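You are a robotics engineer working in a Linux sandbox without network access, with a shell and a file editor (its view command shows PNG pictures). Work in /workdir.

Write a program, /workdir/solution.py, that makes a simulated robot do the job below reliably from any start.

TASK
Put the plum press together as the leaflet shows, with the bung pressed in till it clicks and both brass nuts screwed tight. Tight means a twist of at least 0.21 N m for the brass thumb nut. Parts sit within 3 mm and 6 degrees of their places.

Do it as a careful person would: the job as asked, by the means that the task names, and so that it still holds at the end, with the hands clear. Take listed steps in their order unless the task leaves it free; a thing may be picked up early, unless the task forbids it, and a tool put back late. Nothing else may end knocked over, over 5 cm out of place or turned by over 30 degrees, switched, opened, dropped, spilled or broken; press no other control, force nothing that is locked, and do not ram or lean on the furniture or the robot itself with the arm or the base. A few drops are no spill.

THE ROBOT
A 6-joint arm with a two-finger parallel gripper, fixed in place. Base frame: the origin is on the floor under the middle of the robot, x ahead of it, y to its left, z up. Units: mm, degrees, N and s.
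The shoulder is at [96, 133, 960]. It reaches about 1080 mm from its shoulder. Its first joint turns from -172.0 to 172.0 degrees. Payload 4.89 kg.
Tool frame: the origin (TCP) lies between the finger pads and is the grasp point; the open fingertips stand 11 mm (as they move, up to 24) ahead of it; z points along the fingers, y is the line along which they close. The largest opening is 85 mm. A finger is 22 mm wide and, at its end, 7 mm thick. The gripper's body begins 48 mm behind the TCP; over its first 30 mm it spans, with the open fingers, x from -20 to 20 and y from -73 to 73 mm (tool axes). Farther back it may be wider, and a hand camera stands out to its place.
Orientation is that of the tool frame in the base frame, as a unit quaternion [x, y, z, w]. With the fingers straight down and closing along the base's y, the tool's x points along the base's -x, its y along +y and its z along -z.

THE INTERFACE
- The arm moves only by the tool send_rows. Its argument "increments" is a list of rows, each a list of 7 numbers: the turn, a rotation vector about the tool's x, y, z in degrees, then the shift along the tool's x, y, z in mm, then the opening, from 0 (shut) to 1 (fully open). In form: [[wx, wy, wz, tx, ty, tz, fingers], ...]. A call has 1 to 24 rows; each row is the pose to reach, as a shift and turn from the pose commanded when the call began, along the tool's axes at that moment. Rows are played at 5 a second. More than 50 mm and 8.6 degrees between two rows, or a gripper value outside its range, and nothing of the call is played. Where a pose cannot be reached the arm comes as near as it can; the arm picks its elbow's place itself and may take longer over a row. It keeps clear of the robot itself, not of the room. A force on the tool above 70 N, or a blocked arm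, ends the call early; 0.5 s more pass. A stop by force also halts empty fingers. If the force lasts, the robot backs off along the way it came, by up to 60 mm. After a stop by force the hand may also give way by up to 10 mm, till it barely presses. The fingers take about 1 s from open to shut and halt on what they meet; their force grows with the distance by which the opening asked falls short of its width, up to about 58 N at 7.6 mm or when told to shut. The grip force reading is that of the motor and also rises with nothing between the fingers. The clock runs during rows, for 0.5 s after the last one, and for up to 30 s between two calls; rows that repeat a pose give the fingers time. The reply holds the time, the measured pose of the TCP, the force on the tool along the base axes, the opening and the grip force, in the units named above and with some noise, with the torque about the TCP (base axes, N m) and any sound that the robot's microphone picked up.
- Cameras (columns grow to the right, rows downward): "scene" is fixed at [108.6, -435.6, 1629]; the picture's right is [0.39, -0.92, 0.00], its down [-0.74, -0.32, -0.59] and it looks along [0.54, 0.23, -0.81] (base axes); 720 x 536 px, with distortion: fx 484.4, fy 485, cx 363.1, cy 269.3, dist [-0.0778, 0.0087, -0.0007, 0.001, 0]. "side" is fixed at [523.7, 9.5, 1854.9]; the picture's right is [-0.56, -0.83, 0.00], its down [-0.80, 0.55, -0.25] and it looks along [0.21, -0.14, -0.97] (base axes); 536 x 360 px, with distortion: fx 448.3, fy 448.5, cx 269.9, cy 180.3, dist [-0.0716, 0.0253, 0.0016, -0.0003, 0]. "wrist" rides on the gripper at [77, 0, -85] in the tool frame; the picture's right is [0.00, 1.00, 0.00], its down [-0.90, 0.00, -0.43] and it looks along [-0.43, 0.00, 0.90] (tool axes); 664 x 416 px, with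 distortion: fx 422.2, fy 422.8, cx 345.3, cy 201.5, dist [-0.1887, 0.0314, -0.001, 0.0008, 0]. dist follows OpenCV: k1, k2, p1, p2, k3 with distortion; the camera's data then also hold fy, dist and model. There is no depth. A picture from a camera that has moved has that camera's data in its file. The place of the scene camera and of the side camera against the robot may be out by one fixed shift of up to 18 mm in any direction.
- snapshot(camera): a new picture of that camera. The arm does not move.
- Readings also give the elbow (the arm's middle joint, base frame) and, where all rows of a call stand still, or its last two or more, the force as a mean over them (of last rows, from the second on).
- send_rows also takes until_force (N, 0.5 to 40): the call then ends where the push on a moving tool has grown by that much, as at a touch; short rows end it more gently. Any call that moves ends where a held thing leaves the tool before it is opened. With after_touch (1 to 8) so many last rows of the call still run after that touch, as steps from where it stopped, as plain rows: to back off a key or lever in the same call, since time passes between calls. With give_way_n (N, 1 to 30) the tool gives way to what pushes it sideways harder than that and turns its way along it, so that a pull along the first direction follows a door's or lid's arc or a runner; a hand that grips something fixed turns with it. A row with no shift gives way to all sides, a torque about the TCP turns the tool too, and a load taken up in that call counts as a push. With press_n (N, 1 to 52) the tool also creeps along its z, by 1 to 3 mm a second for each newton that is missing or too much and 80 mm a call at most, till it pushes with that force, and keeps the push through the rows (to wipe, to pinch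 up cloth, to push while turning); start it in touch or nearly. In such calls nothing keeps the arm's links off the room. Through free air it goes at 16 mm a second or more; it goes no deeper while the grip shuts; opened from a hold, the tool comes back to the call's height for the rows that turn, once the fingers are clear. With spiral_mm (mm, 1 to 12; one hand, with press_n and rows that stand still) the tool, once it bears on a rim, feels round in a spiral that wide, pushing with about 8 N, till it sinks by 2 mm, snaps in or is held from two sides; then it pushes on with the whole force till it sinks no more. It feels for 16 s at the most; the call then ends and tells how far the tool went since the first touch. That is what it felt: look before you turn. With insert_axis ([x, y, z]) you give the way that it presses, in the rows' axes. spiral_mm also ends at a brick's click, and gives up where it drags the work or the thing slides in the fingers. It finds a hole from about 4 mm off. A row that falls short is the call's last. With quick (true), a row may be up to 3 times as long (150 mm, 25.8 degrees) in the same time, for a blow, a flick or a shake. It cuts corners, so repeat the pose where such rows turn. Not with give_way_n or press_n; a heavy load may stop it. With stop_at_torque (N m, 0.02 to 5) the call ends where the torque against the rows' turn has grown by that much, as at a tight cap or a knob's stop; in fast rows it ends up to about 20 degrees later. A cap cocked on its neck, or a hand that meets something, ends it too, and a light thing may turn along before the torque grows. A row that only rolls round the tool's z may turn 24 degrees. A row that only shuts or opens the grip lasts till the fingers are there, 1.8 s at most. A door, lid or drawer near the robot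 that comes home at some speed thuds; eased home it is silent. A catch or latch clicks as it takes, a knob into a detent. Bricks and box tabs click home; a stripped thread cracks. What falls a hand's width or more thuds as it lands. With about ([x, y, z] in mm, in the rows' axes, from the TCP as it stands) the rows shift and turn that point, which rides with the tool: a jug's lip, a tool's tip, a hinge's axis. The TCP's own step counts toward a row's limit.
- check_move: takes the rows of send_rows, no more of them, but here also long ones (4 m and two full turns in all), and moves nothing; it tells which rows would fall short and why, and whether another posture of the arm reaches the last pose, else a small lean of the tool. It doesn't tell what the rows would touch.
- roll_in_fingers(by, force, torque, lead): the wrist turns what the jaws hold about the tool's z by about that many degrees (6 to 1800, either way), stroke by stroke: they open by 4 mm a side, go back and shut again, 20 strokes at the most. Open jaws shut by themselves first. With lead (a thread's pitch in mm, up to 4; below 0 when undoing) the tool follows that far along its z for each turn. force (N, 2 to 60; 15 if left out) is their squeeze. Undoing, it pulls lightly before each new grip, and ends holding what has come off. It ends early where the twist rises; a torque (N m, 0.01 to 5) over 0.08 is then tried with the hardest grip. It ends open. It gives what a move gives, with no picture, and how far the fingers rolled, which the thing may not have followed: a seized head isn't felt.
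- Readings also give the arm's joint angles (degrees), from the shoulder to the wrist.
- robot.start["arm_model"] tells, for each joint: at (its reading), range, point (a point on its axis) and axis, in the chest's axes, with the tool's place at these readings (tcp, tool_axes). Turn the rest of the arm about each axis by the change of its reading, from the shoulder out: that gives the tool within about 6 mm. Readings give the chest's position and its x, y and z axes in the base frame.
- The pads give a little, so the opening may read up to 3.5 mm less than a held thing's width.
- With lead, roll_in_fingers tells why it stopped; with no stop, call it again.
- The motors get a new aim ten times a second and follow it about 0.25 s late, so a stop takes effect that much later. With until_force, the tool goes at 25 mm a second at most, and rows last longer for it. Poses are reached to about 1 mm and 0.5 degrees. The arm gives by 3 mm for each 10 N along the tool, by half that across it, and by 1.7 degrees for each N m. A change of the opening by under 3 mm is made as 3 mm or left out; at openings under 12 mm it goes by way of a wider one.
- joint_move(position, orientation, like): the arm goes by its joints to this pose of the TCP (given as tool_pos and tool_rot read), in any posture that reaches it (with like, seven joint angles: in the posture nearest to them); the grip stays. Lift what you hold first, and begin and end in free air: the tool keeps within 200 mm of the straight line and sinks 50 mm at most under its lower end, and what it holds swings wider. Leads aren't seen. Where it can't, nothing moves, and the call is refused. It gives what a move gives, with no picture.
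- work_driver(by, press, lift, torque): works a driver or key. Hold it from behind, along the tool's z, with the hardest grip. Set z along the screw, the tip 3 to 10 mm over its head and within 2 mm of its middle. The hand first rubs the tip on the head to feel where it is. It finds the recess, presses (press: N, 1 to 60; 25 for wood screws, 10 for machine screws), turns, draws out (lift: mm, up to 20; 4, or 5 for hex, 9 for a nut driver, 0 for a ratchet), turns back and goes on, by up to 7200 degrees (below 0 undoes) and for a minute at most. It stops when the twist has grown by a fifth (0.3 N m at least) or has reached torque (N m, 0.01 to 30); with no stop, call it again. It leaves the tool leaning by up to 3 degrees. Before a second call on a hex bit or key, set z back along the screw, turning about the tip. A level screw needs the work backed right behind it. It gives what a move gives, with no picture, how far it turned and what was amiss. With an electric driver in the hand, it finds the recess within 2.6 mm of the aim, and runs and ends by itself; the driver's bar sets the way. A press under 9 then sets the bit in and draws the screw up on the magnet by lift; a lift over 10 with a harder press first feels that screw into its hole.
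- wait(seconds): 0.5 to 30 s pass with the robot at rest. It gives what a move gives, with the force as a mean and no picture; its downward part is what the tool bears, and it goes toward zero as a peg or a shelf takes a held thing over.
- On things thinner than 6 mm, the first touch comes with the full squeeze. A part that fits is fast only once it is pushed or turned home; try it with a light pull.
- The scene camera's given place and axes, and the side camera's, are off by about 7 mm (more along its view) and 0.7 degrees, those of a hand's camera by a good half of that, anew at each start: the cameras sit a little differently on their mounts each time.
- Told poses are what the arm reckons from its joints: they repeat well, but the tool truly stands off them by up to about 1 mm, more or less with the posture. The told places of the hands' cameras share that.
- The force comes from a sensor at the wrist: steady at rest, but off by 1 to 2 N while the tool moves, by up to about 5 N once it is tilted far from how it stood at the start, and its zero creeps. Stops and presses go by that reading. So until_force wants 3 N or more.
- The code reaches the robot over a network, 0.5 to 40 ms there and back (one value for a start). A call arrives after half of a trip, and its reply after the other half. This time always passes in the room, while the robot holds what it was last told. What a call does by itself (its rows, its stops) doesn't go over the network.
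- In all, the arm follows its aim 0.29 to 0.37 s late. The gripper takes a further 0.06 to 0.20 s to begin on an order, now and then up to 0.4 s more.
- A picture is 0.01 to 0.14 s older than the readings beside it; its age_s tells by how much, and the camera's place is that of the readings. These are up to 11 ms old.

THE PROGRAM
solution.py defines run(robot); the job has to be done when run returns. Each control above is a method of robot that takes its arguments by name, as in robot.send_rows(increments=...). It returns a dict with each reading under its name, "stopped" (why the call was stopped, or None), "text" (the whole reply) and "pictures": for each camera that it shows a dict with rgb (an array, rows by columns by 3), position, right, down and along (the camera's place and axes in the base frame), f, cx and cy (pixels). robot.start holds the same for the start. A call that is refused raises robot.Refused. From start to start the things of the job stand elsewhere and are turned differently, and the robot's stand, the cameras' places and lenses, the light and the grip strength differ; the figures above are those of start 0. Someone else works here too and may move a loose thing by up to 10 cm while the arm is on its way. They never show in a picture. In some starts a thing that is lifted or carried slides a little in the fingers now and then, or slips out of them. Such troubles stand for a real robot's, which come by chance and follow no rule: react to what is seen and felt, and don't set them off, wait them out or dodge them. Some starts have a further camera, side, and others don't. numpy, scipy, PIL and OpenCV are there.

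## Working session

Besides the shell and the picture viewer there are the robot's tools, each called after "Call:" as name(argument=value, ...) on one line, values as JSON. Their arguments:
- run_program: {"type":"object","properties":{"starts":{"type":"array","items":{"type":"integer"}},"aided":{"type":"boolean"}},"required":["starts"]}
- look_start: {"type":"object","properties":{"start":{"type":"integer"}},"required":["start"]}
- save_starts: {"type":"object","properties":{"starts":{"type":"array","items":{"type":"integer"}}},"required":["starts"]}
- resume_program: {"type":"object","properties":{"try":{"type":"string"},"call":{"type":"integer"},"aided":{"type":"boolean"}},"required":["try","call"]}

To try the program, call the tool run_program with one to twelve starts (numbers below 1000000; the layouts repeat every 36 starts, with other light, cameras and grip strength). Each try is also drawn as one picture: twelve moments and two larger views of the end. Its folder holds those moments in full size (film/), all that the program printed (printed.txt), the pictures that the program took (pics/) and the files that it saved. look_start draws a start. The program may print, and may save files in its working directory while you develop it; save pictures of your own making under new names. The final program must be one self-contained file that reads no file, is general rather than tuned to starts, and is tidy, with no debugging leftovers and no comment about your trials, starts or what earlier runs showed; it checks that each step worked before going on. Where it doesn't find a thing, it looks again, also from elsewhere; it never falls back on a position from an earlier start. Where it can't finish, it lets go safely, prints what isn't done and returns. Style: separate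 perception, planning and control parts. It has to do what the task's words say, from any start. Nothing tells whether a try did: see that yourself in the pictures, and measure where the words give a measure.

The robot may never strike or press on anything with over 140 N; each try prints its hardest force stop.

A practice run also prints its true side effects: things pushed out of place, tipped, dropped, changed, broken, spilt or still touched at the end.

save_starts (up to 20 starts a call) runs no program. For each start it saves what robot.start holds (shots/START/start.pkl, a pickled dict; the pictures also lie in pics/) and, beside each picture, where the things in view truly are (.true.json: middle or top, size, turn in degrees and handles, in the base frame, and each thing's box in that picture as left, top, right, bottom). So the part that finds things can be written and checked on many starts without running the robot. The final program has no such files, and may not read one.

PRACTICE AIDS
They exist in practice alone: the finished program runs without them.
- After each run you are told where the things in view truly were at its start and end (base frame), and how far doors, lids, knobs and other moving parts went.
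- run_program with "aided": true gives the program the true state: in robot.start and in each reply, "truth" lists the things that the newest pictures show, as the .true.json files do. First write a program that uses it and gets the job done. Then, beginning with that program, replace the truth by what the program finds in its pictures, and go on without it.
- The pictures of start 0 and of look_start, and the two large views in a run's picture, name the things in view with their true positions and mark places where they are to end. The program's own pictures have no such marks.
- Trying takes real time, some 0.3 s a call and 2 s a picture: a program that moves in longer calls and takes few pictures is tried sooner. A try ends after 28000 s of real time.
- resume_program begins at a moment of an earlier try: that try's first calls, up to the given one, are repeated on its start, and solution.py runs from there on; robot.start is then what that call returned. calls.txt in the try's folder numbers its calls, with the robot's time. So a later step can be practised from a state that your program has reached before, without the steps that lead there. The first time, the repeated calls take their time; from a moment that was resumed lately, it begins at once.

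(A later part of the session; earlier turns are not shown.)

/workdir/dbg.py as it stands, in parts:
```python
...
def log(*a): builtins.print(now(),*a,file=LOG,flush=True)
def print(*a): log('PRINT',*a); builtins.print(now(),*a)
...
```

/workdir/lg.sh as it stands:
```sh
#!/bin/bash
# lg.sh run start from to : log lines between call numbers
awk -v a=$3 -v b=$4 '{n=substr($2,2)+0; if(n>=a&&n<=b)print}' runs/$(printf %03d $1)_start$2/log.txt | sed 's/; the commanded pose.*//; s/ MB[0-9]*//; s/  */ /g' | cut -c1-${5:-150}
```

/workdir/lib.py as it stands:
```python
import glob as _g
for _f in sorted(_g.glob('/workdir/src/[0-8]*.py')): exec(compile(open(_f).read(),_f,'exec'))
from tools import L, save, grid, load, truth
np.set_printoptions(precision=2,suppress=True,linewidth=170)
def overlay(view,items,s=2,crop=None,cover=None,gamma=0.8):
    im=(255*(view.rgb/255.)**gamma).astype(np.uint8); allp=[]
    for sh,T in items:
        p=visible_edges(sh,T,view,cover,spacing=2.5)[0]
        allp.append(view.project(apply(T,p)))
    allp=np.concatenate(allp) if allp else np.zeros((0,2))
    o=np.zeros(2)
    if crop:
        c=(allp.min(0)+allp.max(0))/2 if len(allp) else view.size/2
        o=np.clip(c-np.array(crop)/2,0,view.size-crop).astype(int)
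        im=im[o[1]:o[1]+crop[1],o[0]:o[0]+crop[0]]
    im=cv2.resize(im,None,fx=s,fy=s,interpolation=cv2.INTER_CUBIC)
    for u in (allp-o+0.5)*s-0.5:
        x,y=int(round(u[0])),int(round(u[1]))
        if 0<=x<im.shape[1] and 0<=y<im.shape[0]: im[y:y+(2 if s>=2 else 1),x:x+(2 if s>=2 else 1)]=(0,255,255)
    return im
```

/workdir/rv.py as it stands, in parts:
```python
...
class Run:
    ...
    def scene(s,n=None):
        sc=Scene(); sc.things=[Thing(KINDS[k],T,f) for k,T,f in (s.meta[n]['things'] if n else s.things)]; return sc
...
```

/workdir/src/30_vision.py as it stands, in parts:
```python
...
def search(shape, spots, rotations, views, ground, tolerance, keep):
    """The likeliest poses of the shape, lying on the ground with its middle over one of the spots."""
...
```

```bash
cd /workdir; for d in runs/01[4-8]_*; do grep -n "held thing left" $d/log.txt | grep -v PRINT | while read l; do n=$(echo "$l" | cut -d: -f1); echo "== $d"; sed -n "$((n-3)),$((n))p" $d/log.txt | sed 's/; the commanded pose.*//; s/ MB[0-9]*//; s/  */ /g' | cut -c1-130 | grep -v check; grep -A6 "held thing left" $d/log.txt >/dev/null; sed -n "$((n+1)),$((n+12))p" $d/log.txt | grep -E "cand|PLAN" | head -3 | sed 's/ MB[0-9]*//; s/  */ /g'| cut -c1-150; done; done; head -5 runs/018_start24/calls.txt | cut -c1-250
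```

```text
== runs/017_start3
 534.6 #293 PLAN piston [885. 147. 797.] t0 seat 16 w22 lean 0/0 acc 0.0/0.0 0s
 544.9 #299 grip w 21.6 F [ 0.5 -0.7 0.9]
 546.4 #301 ! stopped in row 5: the held thing left the tool
 561.8 #309 cand piston v 304,306,309 (0.07 n439 831.2 148.8 778.8 y139 t93) (0.07 n423 892.1 157.5 778.4 y45 t98) (0.07 n427 900.2 135.9 797.6 y47 t1
 571.7 #315 cand piston v 311,313,315 (0.38 n327 873.9 198.0 739.9 y-72 t0) (0.20 n333 873.8 196.5 741.1 y130 t16) (0.18 n343 875.0 201.1 752.1 y-112 
 589.3 #321 cand piston v 317,319,321 (0.45 n489 874.0 198.5 739.9 y-72 t0) (0.16 n508 876.9 198.3 752.0 y-159 t12) (0.15 n510 871.3 199.7 751.1 y-29 
== runs/017_start3
 589.3 #321 PLAN piston [874. 198. 781.] t0 seat 3 w22 lean 0/0 acc 0.0/0.0 0s
 603.3 #327 grip w 22.1 F [-0.4 -0.4 0.7]
 604.8 #329 ! stopped in row 14: the held thing left the tool
 616.8 #336 cand piston v 332,334,336 (0.08 n455 799.3 -204.2 781.4 y2 t96) (0.08 n438 705.6 -191.0 777.2 y168 t91) (0.07 n470 782.0 -193.7 775.6 y-17
 626.9 #342 cand piston v 338,340,342 (0.49 n324 783.5 -95.2 756.6 y-144 t0) (0.22 n136 689.3 -292.1 750.5 y131 t14) (0.21 n131 680.0 -313.0 758.5 y83
 647.9 #348 cand piston v 344,346,348 (0.47 n490 783.8 -95.1 756.5 y-144 t0) (0.22 n471 784.9 -96.4 757.7 y144 t16) (0.10 n410 758.0 -101.1 795.5 y-17
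== runs/017_start3
 702.1 #383 PLAN nut [ 526. -224. 748.] t2 seat 14 w28 lean 2/0 acc 0.0/0.0 0s
 712.2 #389 grip w 28.5 F [ 0.5 -0.5 0.3]
 713.7 #391 ! stopped in row 6: the held thing left the tool
 729.1 #399 cand nut v 394,396,399 (0.00 n327 529.6 -224.7 749.1 y38 t25) 0.1s
 737.9 #405 cand nut v 401,403,405 (0.49 n229 571.2 -212.3 747.2 y179 t178) (0.47 n153 571.4 -211.8 743.1 y-1 t11) (0.40 n162 412.5 -285.4 747.7 y-143
 747.7 #411 cand nut v 407,409,411 (0.66 n495 571.7 -211.9 747.4 y180 t180) (0.64 n316 571.7 -211.9 742.4 y0 t1) (0.24 n452 571.3 -212.6 751.6 y72 t15
== runs/017_start9
 887.3 #488 PLAN handle [ 598. -595. 748.] t1 seat None w24 lean 1/0 acc 0.0/0.0 6s
 904.3 #495 grip w 23.6 F [ 0. -0.4 0.2]
 905.7 #497 ! stopped in row 15: the held thing left the tool
 920.3 #504 cand handle v 500,502,504 (0.14 n100 748.6 -286.3 777.3 y-74 t94) (0.22 n34 756.6 -284.1 758.0 y101 t90) (0.12 n92 762.4 -297.1 770.8 y-89
 929.5 #510 cand handle v 506,508,510 (0.20 n151 663.1 -288.9 759.3 y102 t87) (0.23 n89 665.9 -299.7 751.2 y104 t89) (0.19 n137 666.8 -355.2 776.6 y-7
 951.6 #516 cand handle v 512,514,516 (0.15 n192 668.5 -347.0 752.4 y-82 t88) (0.13 n221 666.4 -347.4 754.7 y95 t94) (0.13 n169 669.7 -350.1 747.0 y97
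== runs/018_start23
 871.9 #497 PLAN handle [ 485. -487. 749.] t1 seat None w24 lean 1/0 acc 0.0/0.0 6s
 887.4 #503 grip w 23.7 F [-0.6 0.4 0.5]
 888.9 #505 ! stopped in row 14: the held thing left the tool
 906.9 #512 cand handle v 508,510,512 (0.15 n162 645.4 -262.3 807.8 y90 t94) (0.13 n144 658.8 -252.1 807.4 y126 t90) (0.15 n95 647.1 -246.3 805.4 y1 t
 925.2 #520 cand handle v 514,516,518,520 (0.51 n278 580.9 -291.9 780.6 y92 t3) (0.43 n259 581.1 -292.1 781.2 y-88 t97) (0.42 n263 580.8 -292.1 780.7 
 964.0 #526 cand handle v 522,524,526 (0.50 n466 581.1 -292.1 780.6 y92 t1) (0.38 n460 581.1 -292.2 780.7 y-88 t78) (0.38 n463 581.1 -292.1 780.5 y92 
== runs/018_start24
 317.2 #152 PLAN stave [914. -61. 786.] t0 seat 24 w8 lean 6/6 acc 0.0/0.0 0s
 325.8 #157 grip w 8.1 F [0.8 0. 0.2]
 327.4 #159 ! stopped in row 14: the held thing left the tool
 340.9 #166 cand stave v 162,164,166 (0.45 n204 757.1 -229.4 769.4 y-15 t0) (0.22 n191 768.0 -232.3 771.1 y162 t11) (0.21 n209 753.3 -242.4 775.2 y17 
 340.9 #166 PLAN stave [888. 50. 786.] t0 seat 28 w8 lean 0/0 acc 0.0/0.0 0s
== runs/018_start24
1215.5 #677 PLAN handle [ 563. -420. 747.] t0 seat None w24 lean 0/0 acc 0.0/0.0 6s
1230.4 #683 grip w 23.6 F [0. 0.1 2. ]
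1231.9 #685 ! stopped in row 15: the held thing left the tool
1246.4 #692 cand handle v 688,690,692 (0.12 n452 759.8 -108.3 784.1 y9 t78) (0.11 n497 770.2 -107.5 788.5 y-153 t19) (0.12 n442 752.4 -109.9 783.2 y-1
1263.3 #700 cand handle v 694,696,698,700 (0.54 n350 841.0 -85.6 756.9 y174 t9) (0.42 n344 841.1 -85.6 757.1 y-6 t98) (0.41 n332 841.0 -85.6 757.0 y17
1297.1 #706 cand handle v 702,704,706 (0.55 n384 841.4 -85.6 756.5 y174 t9) (0.39 n372 841.3 -85.6 756.6 y174 t86) (0.21 n392 838.4 -87.7 768.7 y171 t
== runs/018_start24
1297.1 #706 PLAN handle [841. -86. 757.] t9 seat None w15 lean 17/35 acc 0.3/0.4 6s
1315.9 #712 grip w 15.5 F [0. 0.2 1. ]
1317.3 #714 ! stopped in row 7: the held thing left the tool
1334.4 #722 cand handle v 717,719,722 (0.10 n436 852.3 19.1 769.3 y-138 t109) (0.09 n489 864.4 17.7 790.9 y-21 t21) (0.09 n474 861.6 31.0 764.9 y42 t1
1345.8 #730 cand handle v 724,726,728,730 (0.53 n391 862.3 -4.8 763.7 y-179 t1) (0.32 n371 862.4 -4.7 764.0 y-179 t66) (0.31 n373 862.4 -4.8 764.0 y1 
1372.9 #736 cand handle v 732,734,736 (0.49 n479 862.8 -4.6 763.3 y-179 t1) (0.28 n427 862.6 -4.6 763.4 y-179 t86) (0.27 n439 862.6 -4.6 763.4 y1 t94)
== runs/018_start3
 438.1 #229 PLAN stave [781. -67. 787.] t0 seat 4 w8 lean 0/0 acc 0.0/0.0 0s
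 448.4 #234 grip w 8.0 F [ 0.8 -0.6 1.2]
 449.9 #236 ! stopped in row 8: the held thing left the tool
 461.2 #243 cand stave v 239,241,243 (0.24 n250 729.8 -81.4 763.6 y45 t90) (0.22 n209 760.1 -90.5 754.1 y38 t1) (0.20 n240 728.3 -112.0 750.6 y36 t62)
 478.4 #251 cand stave v 245,247,249,251 (0.68 n78 723.9 -258.7 757.8 y-7 t0) (0.51 n159 776.4 -76.6 756.7 y37 t0) (0.51 n124 744.3 -32.0 744.5 y-136 
 517.5 #257 cand stave v 253,255,257 (0.54 n213 776.4 -76.7 755.8 y-143 t0) (0.17 n212 767.1 -73.7 756.6 y111 t0) (0.13 n215 763.9 -96.7 760.1 y39 t18
== runs/018_start3
 626.6 #320 PLAN piston [885. 147. 797.] t0 seat 22 w22 lean 0/0 acc 0.0/0.0 0s
 637.3 #326 grip w 21.6 F [ 0.1 -1.1 0.7]
 637.3 #327 ! stopped in row 4: the held thing left the tool
 651.2 #334 cand piston v 330,332,334 (0.50 n492 892.3 154.0 753.9 y176 t23) (0.15 n493 894.6 154.1 755.5 y143 t18) (0.11 n498 897.0 158.0 758.0 y-120
 651.2 #334 PLAN piston [904. 165. 792.] t23 seat 10 w22 lean 1/24 acc 0.0/0.2 7s
 690.6 #352 PLAN yoke [ 508. -466. 811.] t0 seat 0 w8 lean 0/0 acc 0.0/0.0 0s
== runs/018_start8
 297.8 #137 PLAN stave [ 888. -102. 786.] t0 seat 14 w8 lean 6/6 acc 0.0/0.0 0s
 306.3 #142 grip w 8.1 F [0.9 0.1 1.2]
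 307.7 #144 ! stopped in row 4: the held thing left the tool
 317.7 #151 cand stave v 147,149,151 (0.27 n215 886.5 -102.4 756.8 y53 t4) (0.21 n176 922.4 -61.5 768.6 y-5 t100) (0.19 n217 873.3 -116.9 761.7 y52 t3
 317.7 #151 PLAN stave [891. -28. 787.] t0 seat 28 w8 lean 6/6 acc 0.0/0.0 0s
 350.5 #169 PLAN stave [ 884. -100. 799.] t4 seat 12 w8 lean 7/6 acc 0.0/0.0 0s
1 5.2 s send_rows
2 5.3 s snapshot
3 11.2 s send_rows
4 11.2 s snapshot
5 14.1 s send_rowsgrep: runs/014_start1/log.txt: No such file or directory
grep: runs/014_start10/log.txt: No such file or directory
grep: runs/014_start11/log.txt: No such file or directory
grep: runs/014_start19/log.txt: No such file or directory
grep: runs/014_start28/log.txt: No such file or directory
grep: runs/014_start8/log.txt: No such file or directory
grep: runs/015_start28/log.txt: No such file or directory
```

```bash
cd /workdir; for d in runs/01[6-8]_*; do echo "== $d $(grep -c 'PRINT.*held thing left' $d/log.txt) slips, $(grep -c 'grip w' $d/log.txt) grips"; grep -E "PLAN handle|held handle" $d/log.txt | sed 's/ MB[0-9]*//; s/  */ /g'| cut -c1-110 | head -4; done
```

```text
== runs/016_start0 0 slips, 0 grips
== runs/016_start2 0 slips, 15 grips
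== runs/016_start3 0 slips, 0 grips
== runs/016_start4 0 slips, 2 grips
== runs/017_start0 0 slips, 20 grips
 839.7 #460 PLAN handle [ 528. -376. 764.] t1 seat 0 w24 lean 1/0 acc 0.0/0.0 1s
 861.0 #470 held handle v 470 0.57 n387 [ 0.8 -0.3 -0.9 1. 0.7 0.2] w23.5
 863.7 #473 held handle v 473 0.57 n385 [ 0. 0. -0. 0.4 -0. 0. ] w23.5
== runs/017_start1 0 slips, 21 grips
 924.0 #508 PLAN handle [ 526. -485. 764.] t0 seat 0 w24 lean 0/0 acc 0.0/0.0 0s
 941.3 #517 held handle v 517 0.57 n360 [ 0.7 -0.5 -0.8 -0.4 0.5 0.2] w23.8
 944.0 #520 held handle v 520 0.60 n362 [-0. -0. -0. -0.6 -0.1 0.1] w23.8
== runs/017_start3 3 slips, 17 grips
== runs/017_start4 0 slips, 20 grips
 851.6 #465 PLAN handle [ 492. -308. 765.] t1 seat 0 w24 lean 1/0 acc 0.0/0.0 0s
 868.7 #474 held handle v 474 0.60 n344 [ 0.6 -0.6 -0.8 0.8 0.7 -0. ] w23.7
 871.4 #477 held handle v 477 0.60 n347 [-0. -0. 0.1 0.3 -0. 0. ] w23.7
== runs/017_start5 0 slips, 20 grips
 801.4 #434 PLAN handle [ 605. -217. 748.] t1 seat None w15 lean 20/20 acc 1.6/0.2 2s
 819.3 #443 held handle v 443 0.63 n150 [ 0.2 -0.3 0. -0.1 0. -0.2] w15.5
 822.4 #446 held handle v 446 0.58 n150 [-0.1 -0. 0.1 -0.3 0.1 0.1] w15.5
 840.2 #458 PLAN handle [853. 111. 764.] t0 seat 0 w24 lean 0/0 acc 0.0/0.0 0s
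== runs/017_start6 0 slips, 19 grips
 823.6 #457 PLAN handle [ 458. -504. 765.] t2 seat 0 w24 lean 2/0 acc 0.0/0.0 1s
 843.6 #467 held handle v 467 0.56 n382 [ 0.6 -0.1 -0.4 0.3 0.7 0. ] w23.6
 846.3 #470 held handle v 470 0.57 n379 [ 0. -0. -0.2 0.7 0.5 -0.1] w23.6
== runs/017_start7 0 slips, 18 grips
== runs/017_start9 1 slips, 21 grips
 887.3 #488 PLAN handle [ 598. -595. 748.] t1 seat None w24 lean 1/0 acc 0.0/0.0 6s
1084.1 #565 PLAN handle [ 720. -489. 748.] t1 seat 0 w24 lean 1/0 acc 0.0/0.0 0s
1101.3 #574 held handle v 574 0.62 n361 [ 0.5 0.2 -0.6 -0.8 0.7 0.2] w23.6
1104.1 #577 held handle v 577 0.63 n362 [ 0. 0.1 0. -0.3 -0.1 0.1] w23.6
== runs/018_start10 0 slips, 23 grips
1028.6 #575 PLAN handle [ 551. -569. 748.] t0 seat None w15 lean 15/29 acc 0.7/0.1 8s
1054.7 #585 held handle v 585 0.60 n350 [-0.7 0.2 0.4 0.3 -0.6 -0.4] w15.6
1057.9 #588 held handle v 588 0.59 n342 [-0. 0. 0. -0.1 -0.4 0. ] w15.6
1076.8 #600 PLAN handle [ 833. -233. 764.] t1 seat 2 w24 lean 1/0 acc 0.0/0.0 1s
== runs/018_start11 0 slips, 20 grips
 812.5 #442 PLAN handle [ 633. -417. 751.] t91 seat None w15 lean 16/31 acc 0.8/1.2 10s
 886.6 #467 PLAN handle [ 686. -457. 751.] t88 seat None w15 lean 13/31 acc 0.0/0.3 32s
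 935.5 #476 held handle v 476 0.58 n301 [ 0.3 -0.6 -0.2 -2.7 -0.4 0. ] w15.6
 938.6 #479 held handle v 479 0.58 n298 [ 0.2 0. -0.3 -0.2 0.4 -0. ] w15.6
== runs/018_start19 0 slips, 22 grips
 942.6 #497 PLAN handle [ 550. -427. 747.] t1 seat None w24 lean 1/0 acc 0.1/0.0 11s
 973.5 #507 held handle v 507 0.65 n322 [ 0.7 -0.2 -0.5 0.2 0. 0.3] w23.5
 976.8 #510 held handle v 510 0.64 n326 [-0.2 -0.1 0.4 -0.3 -0.1 -0.2] w23.5
 991.8 #521 PLAN handle [792. -46. 763.] t1 seat 2 w24 lean 1/0 acc 0.1/0.0 0s
== runs/018_start23 1 slips, 21 grips
 871.9 #497 PLAN handle [ 485. -487. 749.] t1 seat None w24 lean 1/0 acc 0.0/0.0 6s
 964.0 #526 PLAN handle [ 581. -292. 781.] t1 seat 2 w15 lean 20/20 acc 0.0/0.0 3s
 985.9 #536 held handle v 536 0.19 n285 [ 0.1 -0.1 2.1 -0.3 1.3 -0.6] w15.9
1002.2 #549 PLAN handle [ 641. -265. 989.] t2 seat 2 w16 lean 20/19 acc 0.0/0.0 0s
== runs/018_start24 3 slips, 23 grips
1215.5 #677 PLAN handle [ 563. -420. 747.] t0 seat None w24 lean 0/0 acc 0.0/0.0 6s
1297.1 #706 PLAN handle [841. -86. 757.] t9 seat None w15 lean 17/35 acc 0.3/0.4 6s
1372.9 #736 PLAN handle [863. -5. 763.] t1 seat 0 w24 lean 1/0 acc 0.1/0.0 0s
1391.4 #745 held handle v 745 0.62 n357 [ 0.9 -0.6 -1. 0.1 1. 0.1] w23.6
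== runs/018_start3 2 slips, 21 grips
 974.6 #504 PLAN handle [ 471. -423. 764.] t0 seat 0 w15 lean 0/0 acc 0.0/0.0 1s
 993.8 #514 held handle v 514 0.53 n336 [ 0.3 -0. -0.1 0.1 -0.6 -0.3] w15.7
 996.5 #517 held handle v 517 0.50 n333 [-0.2 -0.1 0.2 0.2 -0.4 0. ] w15.7
== runs/018_start7 0 slips, 20 grips
 959.2 #517 PLAN handle [ 527. -414. 764.] t2 seat 2 w24 lean 2/0 acc 0.0/0.0 0s
 976.6 #526 held handle v 526 0.58 n375 [ 0. 0.2 -0.2 0.6 -0.3 0.2] w23.5
 979.4 #529 held handle v 529 0.59 n371 [-0. -0. 0. 0.2 0. -0. ] w23.5
== runs/018_start8 1 slips, 6 grips
```

```bash
cd /workdir; python - <<'E'
import re,glob,numpy as np
np.set_printoptions(precision=1,suppress=True,linewidth=200)
# slides seen in the held pose: largest ones
for f in sorted(glob.glob('runs/01[6-8]_*/log.txt')):
    out=[]
    for l in open(f):
        m=re.search(r'#(\d+) +held (\w+) v \d+ (\S+) n(\d+) \[(.*)\]',l)
        if m:
            v=np.array(m[5].split(),float)
            if np.linalg.norm(v[:3])>1.8 or np.linalg.norm(v[3:])>3: out.append('%s#%s %s %s'%(m[2],m[1],m[3],v))
    print(f[5:-8],len(out)); 
    for o in out[:5]: print('    ',o)
E
```

```text
016_start0 0
016_start2 0
016_start3 0
016_start4 1
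     bung#128 0.36 [-0.7 -0.1 -0.4  0.1 22.8  0.1]
017_start0 0
017_start1 1
     stave#296 0.64 [-1.3 -0.1 -1.5 -0.2 -0.1 -0.2]
017_start3 1
     stave#222 0.62 [ 1.6 -0.1  1.1  0.  -0.7 -0.3]
017_start4 0
017_start5 0
017_start6 0
017_start7 0
017_start9 0
018_start10 1
     nut#506 0.75 [-2.4 -0.1  3.6  0.1  2.2  0.1]
018_start11 1
     hoop#264 0.63 [ 2.5 -0.1  0.  -2.9 -3.1 -0.2]
018_start19 0
018_start23 3
     yoke#302 0.66 [ 0.5 -0.2  6.6  0.   1.6  0.1]
     handle#536 0.19 [ 0.1 -0.1  2.1 -0.3  1.3 -0.6]
     handle#551 0.23 [ -0.7   0.4  -0.1   0.4 -35.4  -2.1]
018_start24 3
     bung#103 0.61 [ 2.5 -0.2  1.4  0.5  1.1 -0.1]
     stave#392 0.53 [ 1.3  0.1  1.5  0.  -1.4  0.4]
     hoop#498 0.70 [-0.1 -0.1 -0.3  0.4 -3.7 -0.5]
018_start3 1
     stave#195 0.79 [ 1.7 -0.1  1.6  0.2 -0.5  0.8]
018_start7 0
018_start8 0
```

```bash
cd /workdir; ls shots | tr '\n' ' '; python - <<'E'
import cv2,numpy as np,glob
ims=[]
for s in (9,23,24,28,31,34):
    f=glob.glob(f'shots/{s}/pics/*scene.png') or glob.glob(f'shots/{s}/*scene.png')
    im=cv2.imread(f[0]); im=cv2.resize(im,(600,447)); cv2.putText(im,str(s),(5,25),0,0.8,(255,0,255),2); ims.append(im)
cv2.imwrite('tmp/a.png',np.vstack([np.hstack(ims[:3]),np.hstack(ims[3:])]))
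E
```

```text
0 1 10 11 12 13 14 15 16 17 18 19 2 20 21 22 23 24 25 26 27 28 29 3 30 31 32 33 34 35 36 37 4 5 6 7 72 73 8 9 
```

View /workdir/tmp/a.png

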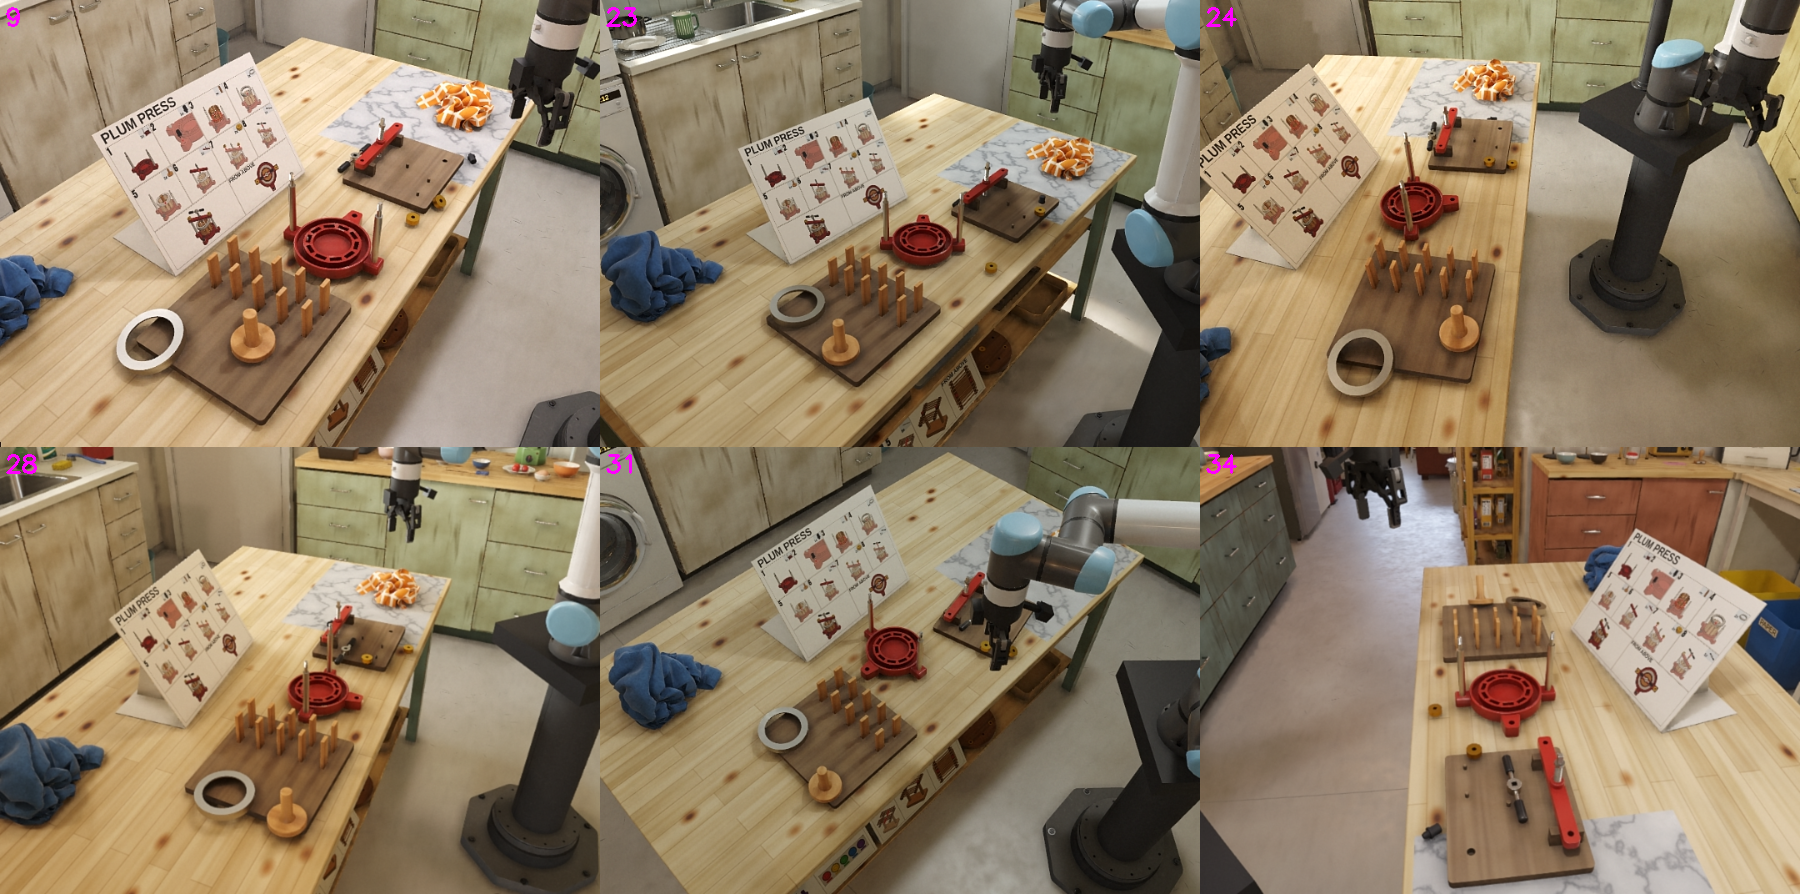

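```bash
cd /workdir; ./lg.sh 18 8 144 262 130 | head -90; python rv.py 18 8 151 172 177 -g 3 -o a
```

```text
 307.7 #144 ! stopped in row 4: the held thing left the tool
 308.9 #144 PRINT Setback: the arm was stopped: stopped in row 4: the held thing left the tool
 317.7 #151 cand stave v 147,149,151 (0.27 n215 886.5 -102.4 756.8 y53 t4) (0.21 n176 922.4 -61.5 768.6 y-5 t100) (0.19 n217 873.3
 317.7 #151 PLAN stave [891. -28. 787.] t0 seat 28 w8 lean 6/6 acc 0.0/0.0 0s
 332.4 #155 check stave v 155 0.54 n77 [ 0.1 0.8 -0. 0. 0. 0.5]
 337.4 #158 grip w 8.1 F [ 0. -0.8 1.1]
 342.3 #161 held stave v 161 0.60 n59 [ 0.9 -0. 0.8 -0.2 -1.3 -0. ] w8.1
 342.3 #161 pan v 161 0.45 n1282 [-0.2 -0.3] 0.0
 344.8 #164 held stave v 164 0.56 n59 [ 0.1 -0. -0. -0.1 -0.1 -0. ] w8.1
 344.8 #164 pan v 164 0.44 n1340 [-0.1 0.4] 0.1
 348.0 #166 touch [-0.3 -0.2 5.2] F [ 0.2 -0.6 1. ]
 350.5 #169 check stave v 169 0.65 n73 [-0.5 -0.4 0.4 -0. 0.1 -0.3]
 350.5 #169 PLAN stave [ 884. -100. 799.] t4 seat 12 w8 lean 7/6 acc 0.0/0.0 0s
 354.2 #171 check stave v 171 0.30 n105 [ 0.4 -0.6 0. -0. 0. -1.2]
 359.4 #174 grip w 8.4 F [ 1.5 -0.9 0.5]
 364.3 #177 held stave v 177 0.39 n87 [ 0.8 0.2 0.4 -0.6 2.3 0.6] w8.1
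 364.3 #177 pan v 177 0.46 n1097 [ 0.1 -0.2] -0.0
 369.4 #179 touch [ 0.3 -0.6 4.1] F [0.1 0.2 0.4]
 370.8 #180 PRINT Setback: the stave does not go down to its place.
 370.8 #180 PLAN stave [ 689. -117. 900.] t2 seat 12 w8 lean 6/8 acc 0.0/0.0 0s
 372.8 #182 held stave v 182 0.39 n87 [0. 0. 0.2 0. 0.4 0. ] w8.1
 372.8 #182 pan v 182 0.46 n1076 [ 0.2 -0.3] 0.0
 377.9 #184 touch [ 0.2 -0.3 3.9] F [0.8 0.1 1.1]
 379.3 #185 PRINT Setback: the stave does not go down to its place.
 379.3 #185 PLAN stave [ 692. -118. 899.] t0 seat 12 w8 lean 9/9 acc 0.0/0.0 0s
 381.2 #187 held stave v 187 0.38 n89 [-0.1 -0.1 0.1 -0. 0.1 -0.2] w8.1
 381.2 #187 pan v 187 0.46 n1068 [-0.1 0. ] 0.0
 386.3 #189 touch [ 0.5 -0.3 3.9] F [ 0.5 -0.6 0.6]
 387.7 #190 PRINT Setback: the stave does not go down to its place.
 387.7 #190 PLAN stave [ 692. -118. 899.] t0 seat 12 w8 lean 9/9 acc 0.0/0.0 0s
 389.7 #192 held stave v 192 0.41 n89 [-0.1 -0.2 0.2 -0.3 0.1 -0.5] w8.1
 389.7 #192 pan v 192 0.48 n1070 [ 0.2 -0.1] 0.0
 394.8 #194 touch [-0.7 0.2 3.3] F [ 1.5 -0.3 1. ]
 396.3 #195 PRINT Setback: the stave does not go down to its place.
 396.3 #195 PLAN stave [ 692. -118. 900.] t0 seat 12 w8 lean 9/9 acc 0.0/0.0 0s
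 398.2 #197 held stave v 197 0.41 n88 [-0.2 -0.2 0.2 -0.2 0. -0.4] w8.1
 398.2 #197 pan v 197 0.46 n1072 [-0.1 -0. ] -0.0
 403.4 #199 touch [0.3 0.1 3.3] F [ 0.9 -0.6 0.8]
 404.9 #200 PRINT Setback: the stave does not go down to its place.
 404.9 #200 PLAN stave [ 692. -118. 900.] t0 seat 12 w8 lean 9/9 acc 0.0/0.0 0s
 406.8 #202 held stave v 202 0.40 n89 [-0. -0.1 0.2 -0.1 0.1 -0.2] w8.1
 406.8 #202 pan v 202 0.47 n1073 [ 0. -0.1] -0.0
 411.9 #204 touch [ 0.6 -0.2 3.1] F [ 1.1 -0.2 0.7]
 413.4 #205 PRINT Setback: the stave does not go down to its place.
 413.4 #205 PLAN stave [ 692. -118. 900.] t0 seat 12 w8 lean 9/9 acc 0.0/0.0 0s
 415.3 #207 held stave v 207 0.40 n88 [-0. 0. 0.1 0. 0.1 -0. ] w8.1
 415.3 #207 pan v 207 0.46 n1069 [-0. 0.2] -0.0
 420.5 #209 touch [0.4 0.2 2.9] F [ 0.4 0.4 -0.1]
 421.9 #210 PRINT Setback: the stave does not go down to its place.
 421.9 #210 PLAN stave [ 692. -118. 900.] t0 seat 12 w8 lean 9/9 acc 0.0/0.0 0s
 424.0 #212 held stave v 212 0.42 n88 [-0.1 0. 0.1 0. 0.1 -0. ] w8.1
 424.0 #212 pan v 212 0.47 n1069 [ 0.5 -0.1] -0.0
 429.1 #214 touch [-0.1 -0.1 2.6] F [0.4 0. 0.8]
 430.5 #215 PRINT Setback: the stave does not go down to its place.
 430.5 #215 PLAN stave [ 692. -118. 900.] t0 seat 12 w8 lean 9/9 acc 0.0/0.0 0s
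 432.4 #217 held stave v 217 0.42 n87 [-0. -0. 0.1 0. 0.1 -0.1] w8.1
 432.4 #217 pan v 217 0.47 n1069 [ 0. -0.1] 0.0
 437.7 #219 touch [-0.2 -0. 2.5] F [0.8 0.3 0.9]
 439.1 #220 PRINT Setback: the stave does not go down to its place.
 439.1 #220 PLAN stave [ 692. -118. 900.] t0 seat 12 w8 lean 9/9 acc 0.0/0.0 0s
 441.1 #222 held stave v 222 0.43 n88 [ 0. 0. 0.2 0. -0. -0. ] w8.1
 441.1 #222 pan v 222 0.47 n1069 [ 0. -0.1] -0.0
 446.3 #224 touch [-0.4 0. 2.3] F [0.9 0.5 0.4]
 447.8 #225 PRINT Setback: the stave does not go down to its place.
 447.8 #225 PLAN stave [ 692. -118. 900.] t0 seat 12 w8 lean 9/9 acc 0.0/0.0 0s
 449.7 #227 held stave v 227 0.43 n90 [-0. 0. 0.2 0.1 0.1 0. ] w8.1
 449.7 #227 pan v 227 0.47 n1059 [-0. 0.1] 0.0
 454.5 #230 held stave v 230 0.40 n59 [ 0.2 0.2 -0. 0.6 0.1 0.4] w8.1
 454.5 #230 pan v 230 0.45 n1248 [-0.2 0.2] 0.0
 456.5 #232 touch [-0.3 -0.4 27.1] F [0.5 0. 1.5]
 459.0 #236 held stave v 236 0.38 n56 [ 0.1 0.1 -0.1 0.4 -0.1 0. ] w8.1
 459.0 #236 pan v 236 0.46 n1241 [0.1 0.1] -0.0
 461.0 #238 touch [-0.1 0.3 27.3] F [ 0.8 -0.2 0.3]
 461.0 #239 ! None ['the tool went since the first touch: [1.4, -2.4, -1.0]']
 478.2 #239 press 10 {'rows': 3, 'spiral_mm': 3} [ 690.2 -119.7 870.9] F [-2.8 2.3 7. ] w 8.1
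 483.0 #244 PRINT Setback: the arm fell short of its goal.
 483.0 #244 PLAN stave [ 692. -118. 824.] t0 seat 12 w8 lean 10/9 acc 0.0/0.0 0s
 485.0 #246 held stave v 246 0.42 n90 [-0.2 -0.1 0.2 -1. 0.2 0. ] w8.1
 485.0 #246 pan v 246 0.47 n1064 [ 0.2 -0.1] 0.0
 489.8 #249 held stave v 249 0.39 n58 [ 0.1 0.1 -0. 0.4 0. 0.1] w8.1
 489.8 #249 pan v 249 0.45 n1243 [-0.3 0.1] -0.0
 491.9 #251 touch [-0.5 -0.7 25.6] F [0.3 0.3 1.2]
 494.4 #255 held stave v 255 0.38 n54 [ 0.1 0. -0.1 0.2 -0.1 0. ] w8.1
 494.4 #255 pan v 255 0.45 n1242 [-0.3 -0.3] 0.0
 496.4 #257 touch [-0.3 -0.5 25.8] F [0.3 0. 0.5]
 496.4 #258 ! None ['the tool went since the first touch: [0.8, 1.5, -0.8]']
 513.6 #258 press 10 {'rows': 3, 'spiral_mm': 3} [ 689.6 -116.1 869.6] F [-3.6 -1. 8.9] w 8.1Traceback (most recent call last):
  File "/workdir/rv.py", line 28, in <module>
    r=Run(*a.n[:2]); save(f'/workdir/tmp/{a.o}.png',grid([r.pic(n,a.s,a.c and eval(a.c),a.k,a.a and eval(a.a),not a.r) for n in a.n[2:]],a.g))
                                                          ~~~~~^^^^^^^^^^^^^^^^^^^^^^^^^^^^^^^^^^^^^^^^^^^^^^^^^^^^^^^
  File "/workdir/rv.py", line 18, in pic
    v=s.view(n); sc=s.scene(n); h=s.hold(n)
  File "/workdir/rv.py", line 12, in view
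    m=s.meta[n]; p=json.load(open(s.files[n][:-3]+'json')); p['rgb']=cv2.imread(s.files[n])[...,::-1]
      ~~~~~~^^^
KeyError: 172
```

```bash
cd /workdir; python rv.py 18 8 147 149 151 155 171 177 -g 3 -o a -k stave,rack
```

```text
(no output)
```

View /workdir/tmp/a.png

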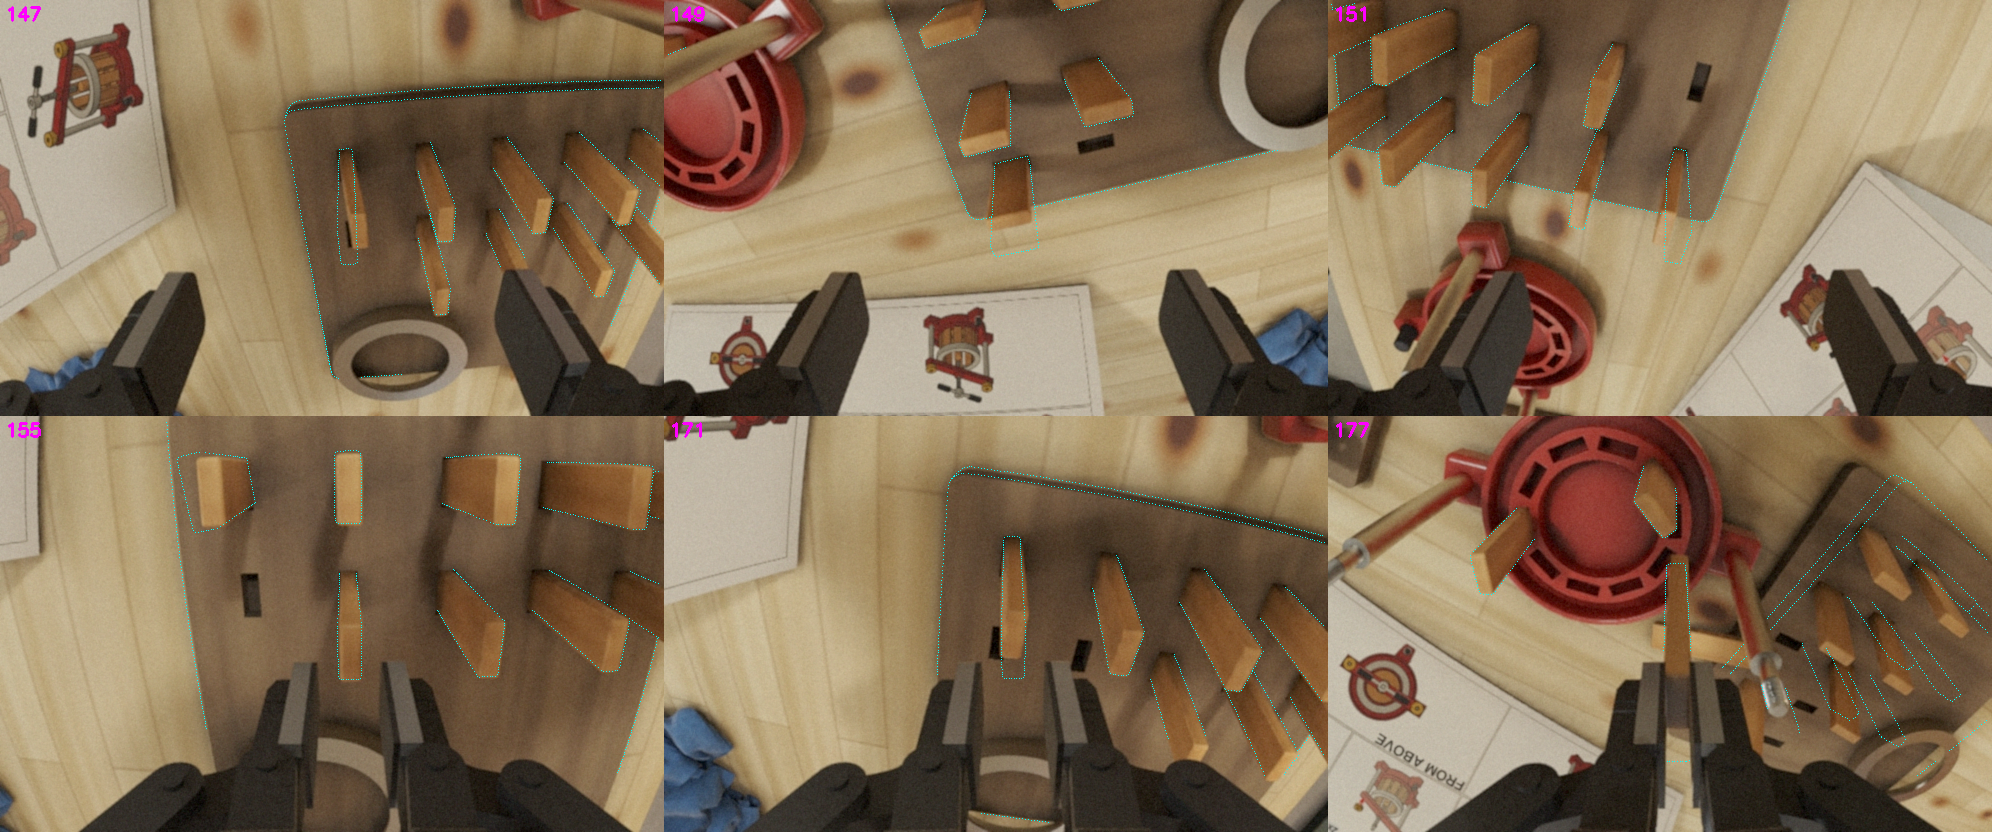

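```bash
cd /workdir; ./lg.sh 18 10 322 400 120 | grep -vE "pan v|check" | head -48; echo; ./lg.sh 18 23 295 380 120 | grep -vE "pan v|check" | head -42
```

```text
 601.1 #323 grip w 8.1 F [-0.4 0.8 0.6]
 605.9 #326 held yoke v 326 0.70 n280 [ 0.1 -0.1 -0.1 0.4 -0.1 -0.1] w8.1
 609.4 #329 held yoke v 329 0.67 n279 [ 0.1 0. -0.1 0.1 0. 0. ] w8.1
 612.8 #331 touch [-0.2 -0.1 16.5] F [-0.3 0.1 -1.6]
 614.1 #332 touch [-0.3 -0.1 19.5] F [-0.4 0.2 -1. ]
 617.0 #336 held yoke v 336 0.66 n279 [ 0. 0.1 -0.1 -0.2 -0.1 0. ] w8.1
 620.4 #338 touch [-0. 0.1 16.7] F [ 0.3 0.3 -2.1]
 621.7 #339 touch [-0.1 0.2 19.7] F [ 0.3 0.1 -1.6]
 624.5 #343 held yoke v 343 0.69 n279 [-0. 0. -0.1 -0. 0.2 -0. ] w8.1
 627.9 #345 touch [ 0. 0.2 16.3] F [ 0. 0.2 -1.3]
 629.2 #346 touch [ 0. 0.2 19.3] F [-0.1 0.1 -1.2]
 631.4 #348 PRINT Setback: the yoke does not go down to its place.
 631.4 #348 PLAN yoke [ 657. -331. 940.] t0 seat 0 w8 lean 0/0 acc 0.0/0.0 0s
 632.3 #350 held yoke v 350 0.69 n278 [ 0. 0. 0. -0. -0. -0.] w8.1
 635.7 #353 held yoke v 353 0.67 n276 [ 0.1 0. -0.1 0. 0. 0. ] w8.1
 639.3 #355 touch [-0.6 0.1 16.7] F [-0.3 0.8 -1.4]
 640.6 #356 touch [-0.5 -0. 19.6] F [-0.1 0.6 -1.5]
 643.4 #360 held yoke v 360 0.68 n280 [ 0.1 -0.1 -0.2 -0.1 0.4 0. ] w8.1
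 646.9 #362 touch [-0.5 -0.2 16.7] F [ 0.1 0.1 -1.8]
 648.2 #363 touch [-0.5 -0.2 19.7] F [ 0. 0.5 -1.3]
 651.0 #367 held yoke v 367 0.69 n278 [-0. -0. 0. -0. -0. -0.] w8.1
 654.4 #369 touch [-0.5 -0.1 16.7] F [ 0.1 0. -1.9]
 655.6 #370 touch [-0.4 -0.1 19.7] F [ 0.4 0. -1.6]
 657.8 #372 PRINT Setback: the yoke does not go down to its place.
 657.8 #372 PLAN yoke [ 657. -331. 939.] t0 seat 0 w8 lean 0/0 acc 0.0/0.0 0s
 658.7 #374 held yoke v 374 0.68 n278 [ 0. -0. -0.1 -0. -0. -0. ] w8.1
 662.0 #377 held yoke v 377 0.68 n278 [ 0.1 -0. -0.1 0. 0.1 0. ] w8.1
 665.6 #379 touch [ 0.1 0.3 16.7] F [ 0.3 0.2 -0.9]
 666.9 #380 touch [-0. 0.3 19.7] F [-0.1 0.5 -1. ]
 669.7 #384 held yoke v 384 0.68 n283 [ 0. 0. -0. 0. 0.2 0. ] w8.1
 672.3 #386 touch [ 0.2 0.3 32.1] F [-0.1 0.3 -2.2]
 672.3 #387 ! stopped in row 3: it sank and bears again, or is held from two sides
 678.1 #387 press 10 {'rows': 3, 'spiral_mm': 3} [ 657.9 -329.3 963.3] F [-0.2 0.3 -1.5] w 8.1
 680.7 #390 PLAN nut [ 389. -390. 751.] t25 seat 36 w28 lean 10/15 acc 0.0/0.0 1s
 691.6 #396 grip w 28.9 F [0.1 0.2 1.3]
 696.9 #399 held nut v 399 0.66 n140 [ 0.1 -0.1 -0. -0.1 0. 0. ] w28.9

 550.5 #299 grip w 8.1 F [-0.6 0.9 0.3]
 554.0 #302 held yoke v 302 0.66 n607 [ 0.5 -0.2 6.6 0. 1.6 0.1] w8.1
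 554.0 #302 PRINT Setback: the yoke has slid in the fingers, or the pan has moved.
 554.0 #302 PLAN yoke [ 642. -260. 967.] t2 seat 1 w8 lean 0/2 acc 0.0/0.0 0s
 555.4 #304 held yoke v 304 0.67 n606 [-0.2 -0.1 0.5 -0.1 0. -0. ] w8.1
 558.8 #307 held yoke v 307 0.66 n608 [-0.1 -0.1 0.1 -0.1 0. -0. ] w8.1
 562.3 #309 touch [ 0.1 -0.5 15.6] F [-0.3 0.5 -1.6]
 563.6 #310 touch [ 0.1 -0.5 18.6] F [-0.3 0.9 -1.9]
 566.5 #314 held yoke v 314 0.66 n608 [ 0.1 -0.1 -0.1 0. 0. -0. ] w8.1
 570.1 #316 touch [ 0.1 -0.2 15.5] F [-0.4 1. -2.2]
 571.4 #317 touch [ 0. -0.2 18.4] F [-0.6 0.6 -2.5]
 574.3 #321 held yoke v 321 0.66 n609 [ 0. -0.1 -0. -0.4 0.2 -0.1] w8.1
 577.9 #323 touch [ 0.1 -0.3 15.7] F [-0.8 0.9 -2.5]
 579.1 #324 touch [-0. -0.3 18.7] F [-0.9 0.7 -2.6]
 581.4 #326 PRINT Setback: the yoke does not go down to its place.
 581.4 #326 PLAN yoke [ 642. -263. 941.] t0 seat 1 w8 lean 2/2 acc 0.0/0.0 0s
 582.3 #328 held yoke v 328 0.66 n607 [ 0.1 0. -0.1 0. 0. 0. ] w8.1
 585.6 #331 held yoke v 331 0.66 n608 [-0.1 -0.1 -0. -0. 0.1 -0. ] w8.1
 588.4 #333 touch [-0. -0.1 31.2] F [-0.2 0.7 -2.6]
 590.9 #337 held yoke v 337 0.66 n609 [ 0. -0. 0. -0. -0. -0.] w8.1
 594.4 #339 touch [ 0.1 0.1 16. ] F [-0.5 0.5 -3. ]
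 595.7 #340 touch [-0.1 0.2 18.7] F [-0.2 0.8 -2.9]
 598.6 #344 held yoke v 344 0.66 n609 [-0. -0.1 -0.1 -0.3 0.1 -0.1] w8.1
 602.1 #346 touch [-0.3 0. 15.6] F [ 0.1 0.4 -2.3]
 603.4 #347 touch [-0.3 0. 18.6] F [-0.2 0.5 -2.5]
 605.6 #349 PRINT Setback: the yoke does not go down to its place.
 605.6 #349 PLAN yoke [ 642. -263. 940.] t0 seat 1 w8 lean 2/2 acc 0.0/0.0 0s
 606.5 #351 held yoke v 351 0.67 n609 [-0. 0.1 0. 0. 0. 0. ] w8.1
 610.0 #354 held yoke v 354 0.66 n607 [ 0. -0. -0. -0. 0. 0.] w8.1
 613.5 #356 touch [-0.5 -0.3 15.6] F [ 0. 0.2 -2.2]
 614.7 #357 touch [-0.1 -0.4 18.7] F [-3. 0.5 -0.6]
 617.6 #361 held yoke v 361 0.67 n609 [-0. 0.1 0. 0.4 0.2 -0. ] w8.1
 621.1 #363 touch [-0.4 -0.5 15.7] F [-0.9 0.8 -2.6]
 622.3 #364 touch [-0.5 -0.5 18.7] F [-1.2 0.7 -2.7]
 625.2 #368 held yoke v 368 0.67 n611 [-0. 0.1 -0. 0.3 0.2 0. ] w8.1
 627.8 #370 touch [ 0.2 -0.6 31.2] F [-0.5 1.1 -2.9]
 627.8 #371 ! stopped in row 3: it sank and bears again, or is held from two sides
 633.3 #371 press 10 {'rows': 3, 'spiral_mm': 5} [ 641.4 -262.2 971.6] F [-0.4 0.6 -1.5] w 8.1
 635.8 #374 PLAN nut [ 490. -159. 748.] t1 seat 4 w28 lean 1/0 acc 0.0/0.0 1s
 646.4 #380 grip w 27.8 F [-0.9 0.9 0. ]
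```

```bash
cd /workdir; for d in runs/01[78]_*; do echo "$d $(awk '/PLAN yoke/{f=1} /PLAN nut/{f=0} f&&/touch|press/' $d/log.txt | sed 's/  */ /g' | cut -d' ' -f4- | cut -c1-60 | head -3 | tr '\n' '|')"; done; grep -h "check yoke" runs/018_start{3,7,10,11,19,23,24}/log.txt | sed 's/  */ /g' | cut -c1-100
```

```text
runs/017_start0 touch [ 0.2 -0.3 13.6] F [-0.3 0.1 -3.2]|
runs/017_start1 touch [ 0.3 -0.1 3.6] F [ 0.6 1.3 -1.5]|
runs/017_start3 
runs/017_start4 touch [0.5 0.1 3.2] F [ 0.3 -0.2 -2.1]|
runs/017_start5 touch [ 0.3 -0.2 14.6] F [-0.2 -1.1 -1.9]|
runs/017_start6 touch [ 0.4 -0.4 2.3] F [ 0.5 -0.4 -2.4]|
runs/017_start7 touch [ 0.4 -0.4 16.6] F [-0.5 -0.1 -0.8]|touch [ 0.4 -0.3 19.6] F [ 0.1 -0.4 1.3]|touch [ 0.7 -0.4 16.6] F [-0.4 -0.2 -0.6]|
runs/017_start9 touch [ 0.8 -0.2 32.1] F [-0.4 0.3 -2.9]|touch [ 0.3 0.3 16.1] F [-0.7 0.4 -1. ]|touch [ 0.3 0.3 19.2] F [-0.2 0. -1.8]|
runs/018_start10 touch [-0.2 -0.1 16.5] F [-0.3 0.1 -1.6]|touch [-0.3 -0.1 19.5] F [-0.4 0.2 -1. ]|touch [-0. 0.1 16.7] F [ 0.3 0.3 -2.1]|
runs/018_start11 touch [ 0.5 -0.7 2.7] F [ 0. 0. -3.1]|
runs/018_start19 
runs/018_start23 touch [ 0.1 -0.5 15.6] F [-0.3 0.5 -1.6]|touch [ 0.1 -0.5 18.6] F [-0.3 0.9 -1.9]|touch [ 0.1 -0.2 15.5] F [-0.4 1. -2.2]|
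runs/018_start24 
runs/018_start3 touch [ 0.4 -0.1 13. ] F [ 1.5 -1. -2. ]|
runs/018_start7 touch [ 0.4 -0.2 16.4] F [-2.8 0.7 8.6]|touch [-0.1 -0.2 6.7] F [-0.1 -0.7 -0.5]|
runs/018_start8 
 65.3 #28 check yoke v 24,26,28 0.55 n1839 [ 0.1 -0.2 -0.4 -0.1 -0.3 -0.1]
 695.4 #355 check yoke v 355 0.67 n601 [ 0.6 -0.2 -0.2 0.1 0.2 0.1]
 718.1 #371 check yoke v 371 0.55 n589 [-0.1 0.3 -0.6 0.4 0.2 -0.1]
 65.4 #29 check yoke v 25,27,29 0.53 n1700 [ 0. -0.2 -0.4 -0.3 -0.4 0. ]
 605.8 #328 check yoke v 328 0.58 n592 [-0.1 0.3 0.2 0.4 0.4 -0.1]
 628.0 #343 check yoke v 343 0.49 n584 [-0. -0.3 0.2 -0.1 0. -0.3]
 66.5 #28 check yoke v 24,26,28 0.63 n1655 [ 0.1 0.1 -0. -0.3 -0.5 0. ]
 595.8 #320 check yoke v 320 0.66 n414 [-0.4 -0. 0.1 0.2 0.3 0.1]
 680.7 #390 check yoke v 390 0.69 n405 [-0.3 0.5 0.6 0.2 0.2 0.2]
 63.7 #28 check yoke v 24,26,28 0.55 n1952 [ 0.1 0.3 -0. -0.2 -0.5 -0.1]
 547.1 #295 check yoke v 295 0.69 n608 [-0.6 0.3 -0. 0. 0.4 0.2]
 568.1 #309 check yoke v 309 0.59 n597 [ 0.6 -0.3 -0.5 0. 0. -0.1]
 67.4 #29 check yoke v 22,24,26 0.56 n1482 [ 0. 0.2 -0.3 -0.6 -0.9 0. ]
 629.1 #333 check yoke v 333 0.66 n596 [-0.5 -0.5 -0.2 0.5 0.7 -0. ]
 650.9 #348 check yoke v 348 0.57 n571 [ 0.2 0.1 -0.5 0.3 0.2 0.1]
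 67.5 #28 check yoke v 24,26,28 0.61 n1728 [ 0.1 0.3 1.1 -0.3 -0.4 -0.1]
 545.7 #296 check yoke v 296 0.69 n587 [-0.1 -0.3 -0.1 0.2 0.3 0.1]
 635.8 #374 check yoke v 374 0.57 n565 [-0.9 -0.2 -0.3 0.5 -0.1 0.1]
 63.8 #28 check yoke v 24,26,28 0.58 n1717 [ 0.1 -0.3 -0.7 0.1 -0. -0.1]
 940.2 #524 check yoke v 524 0.69 n580 [-0.3 0.1 -0.2 -0.1 -0.1 0. ]
 960.7 #539 check yoke v 539 0.60 n569 [-0.3 0.2 -0.3 0.1 -0. 0. ]
```

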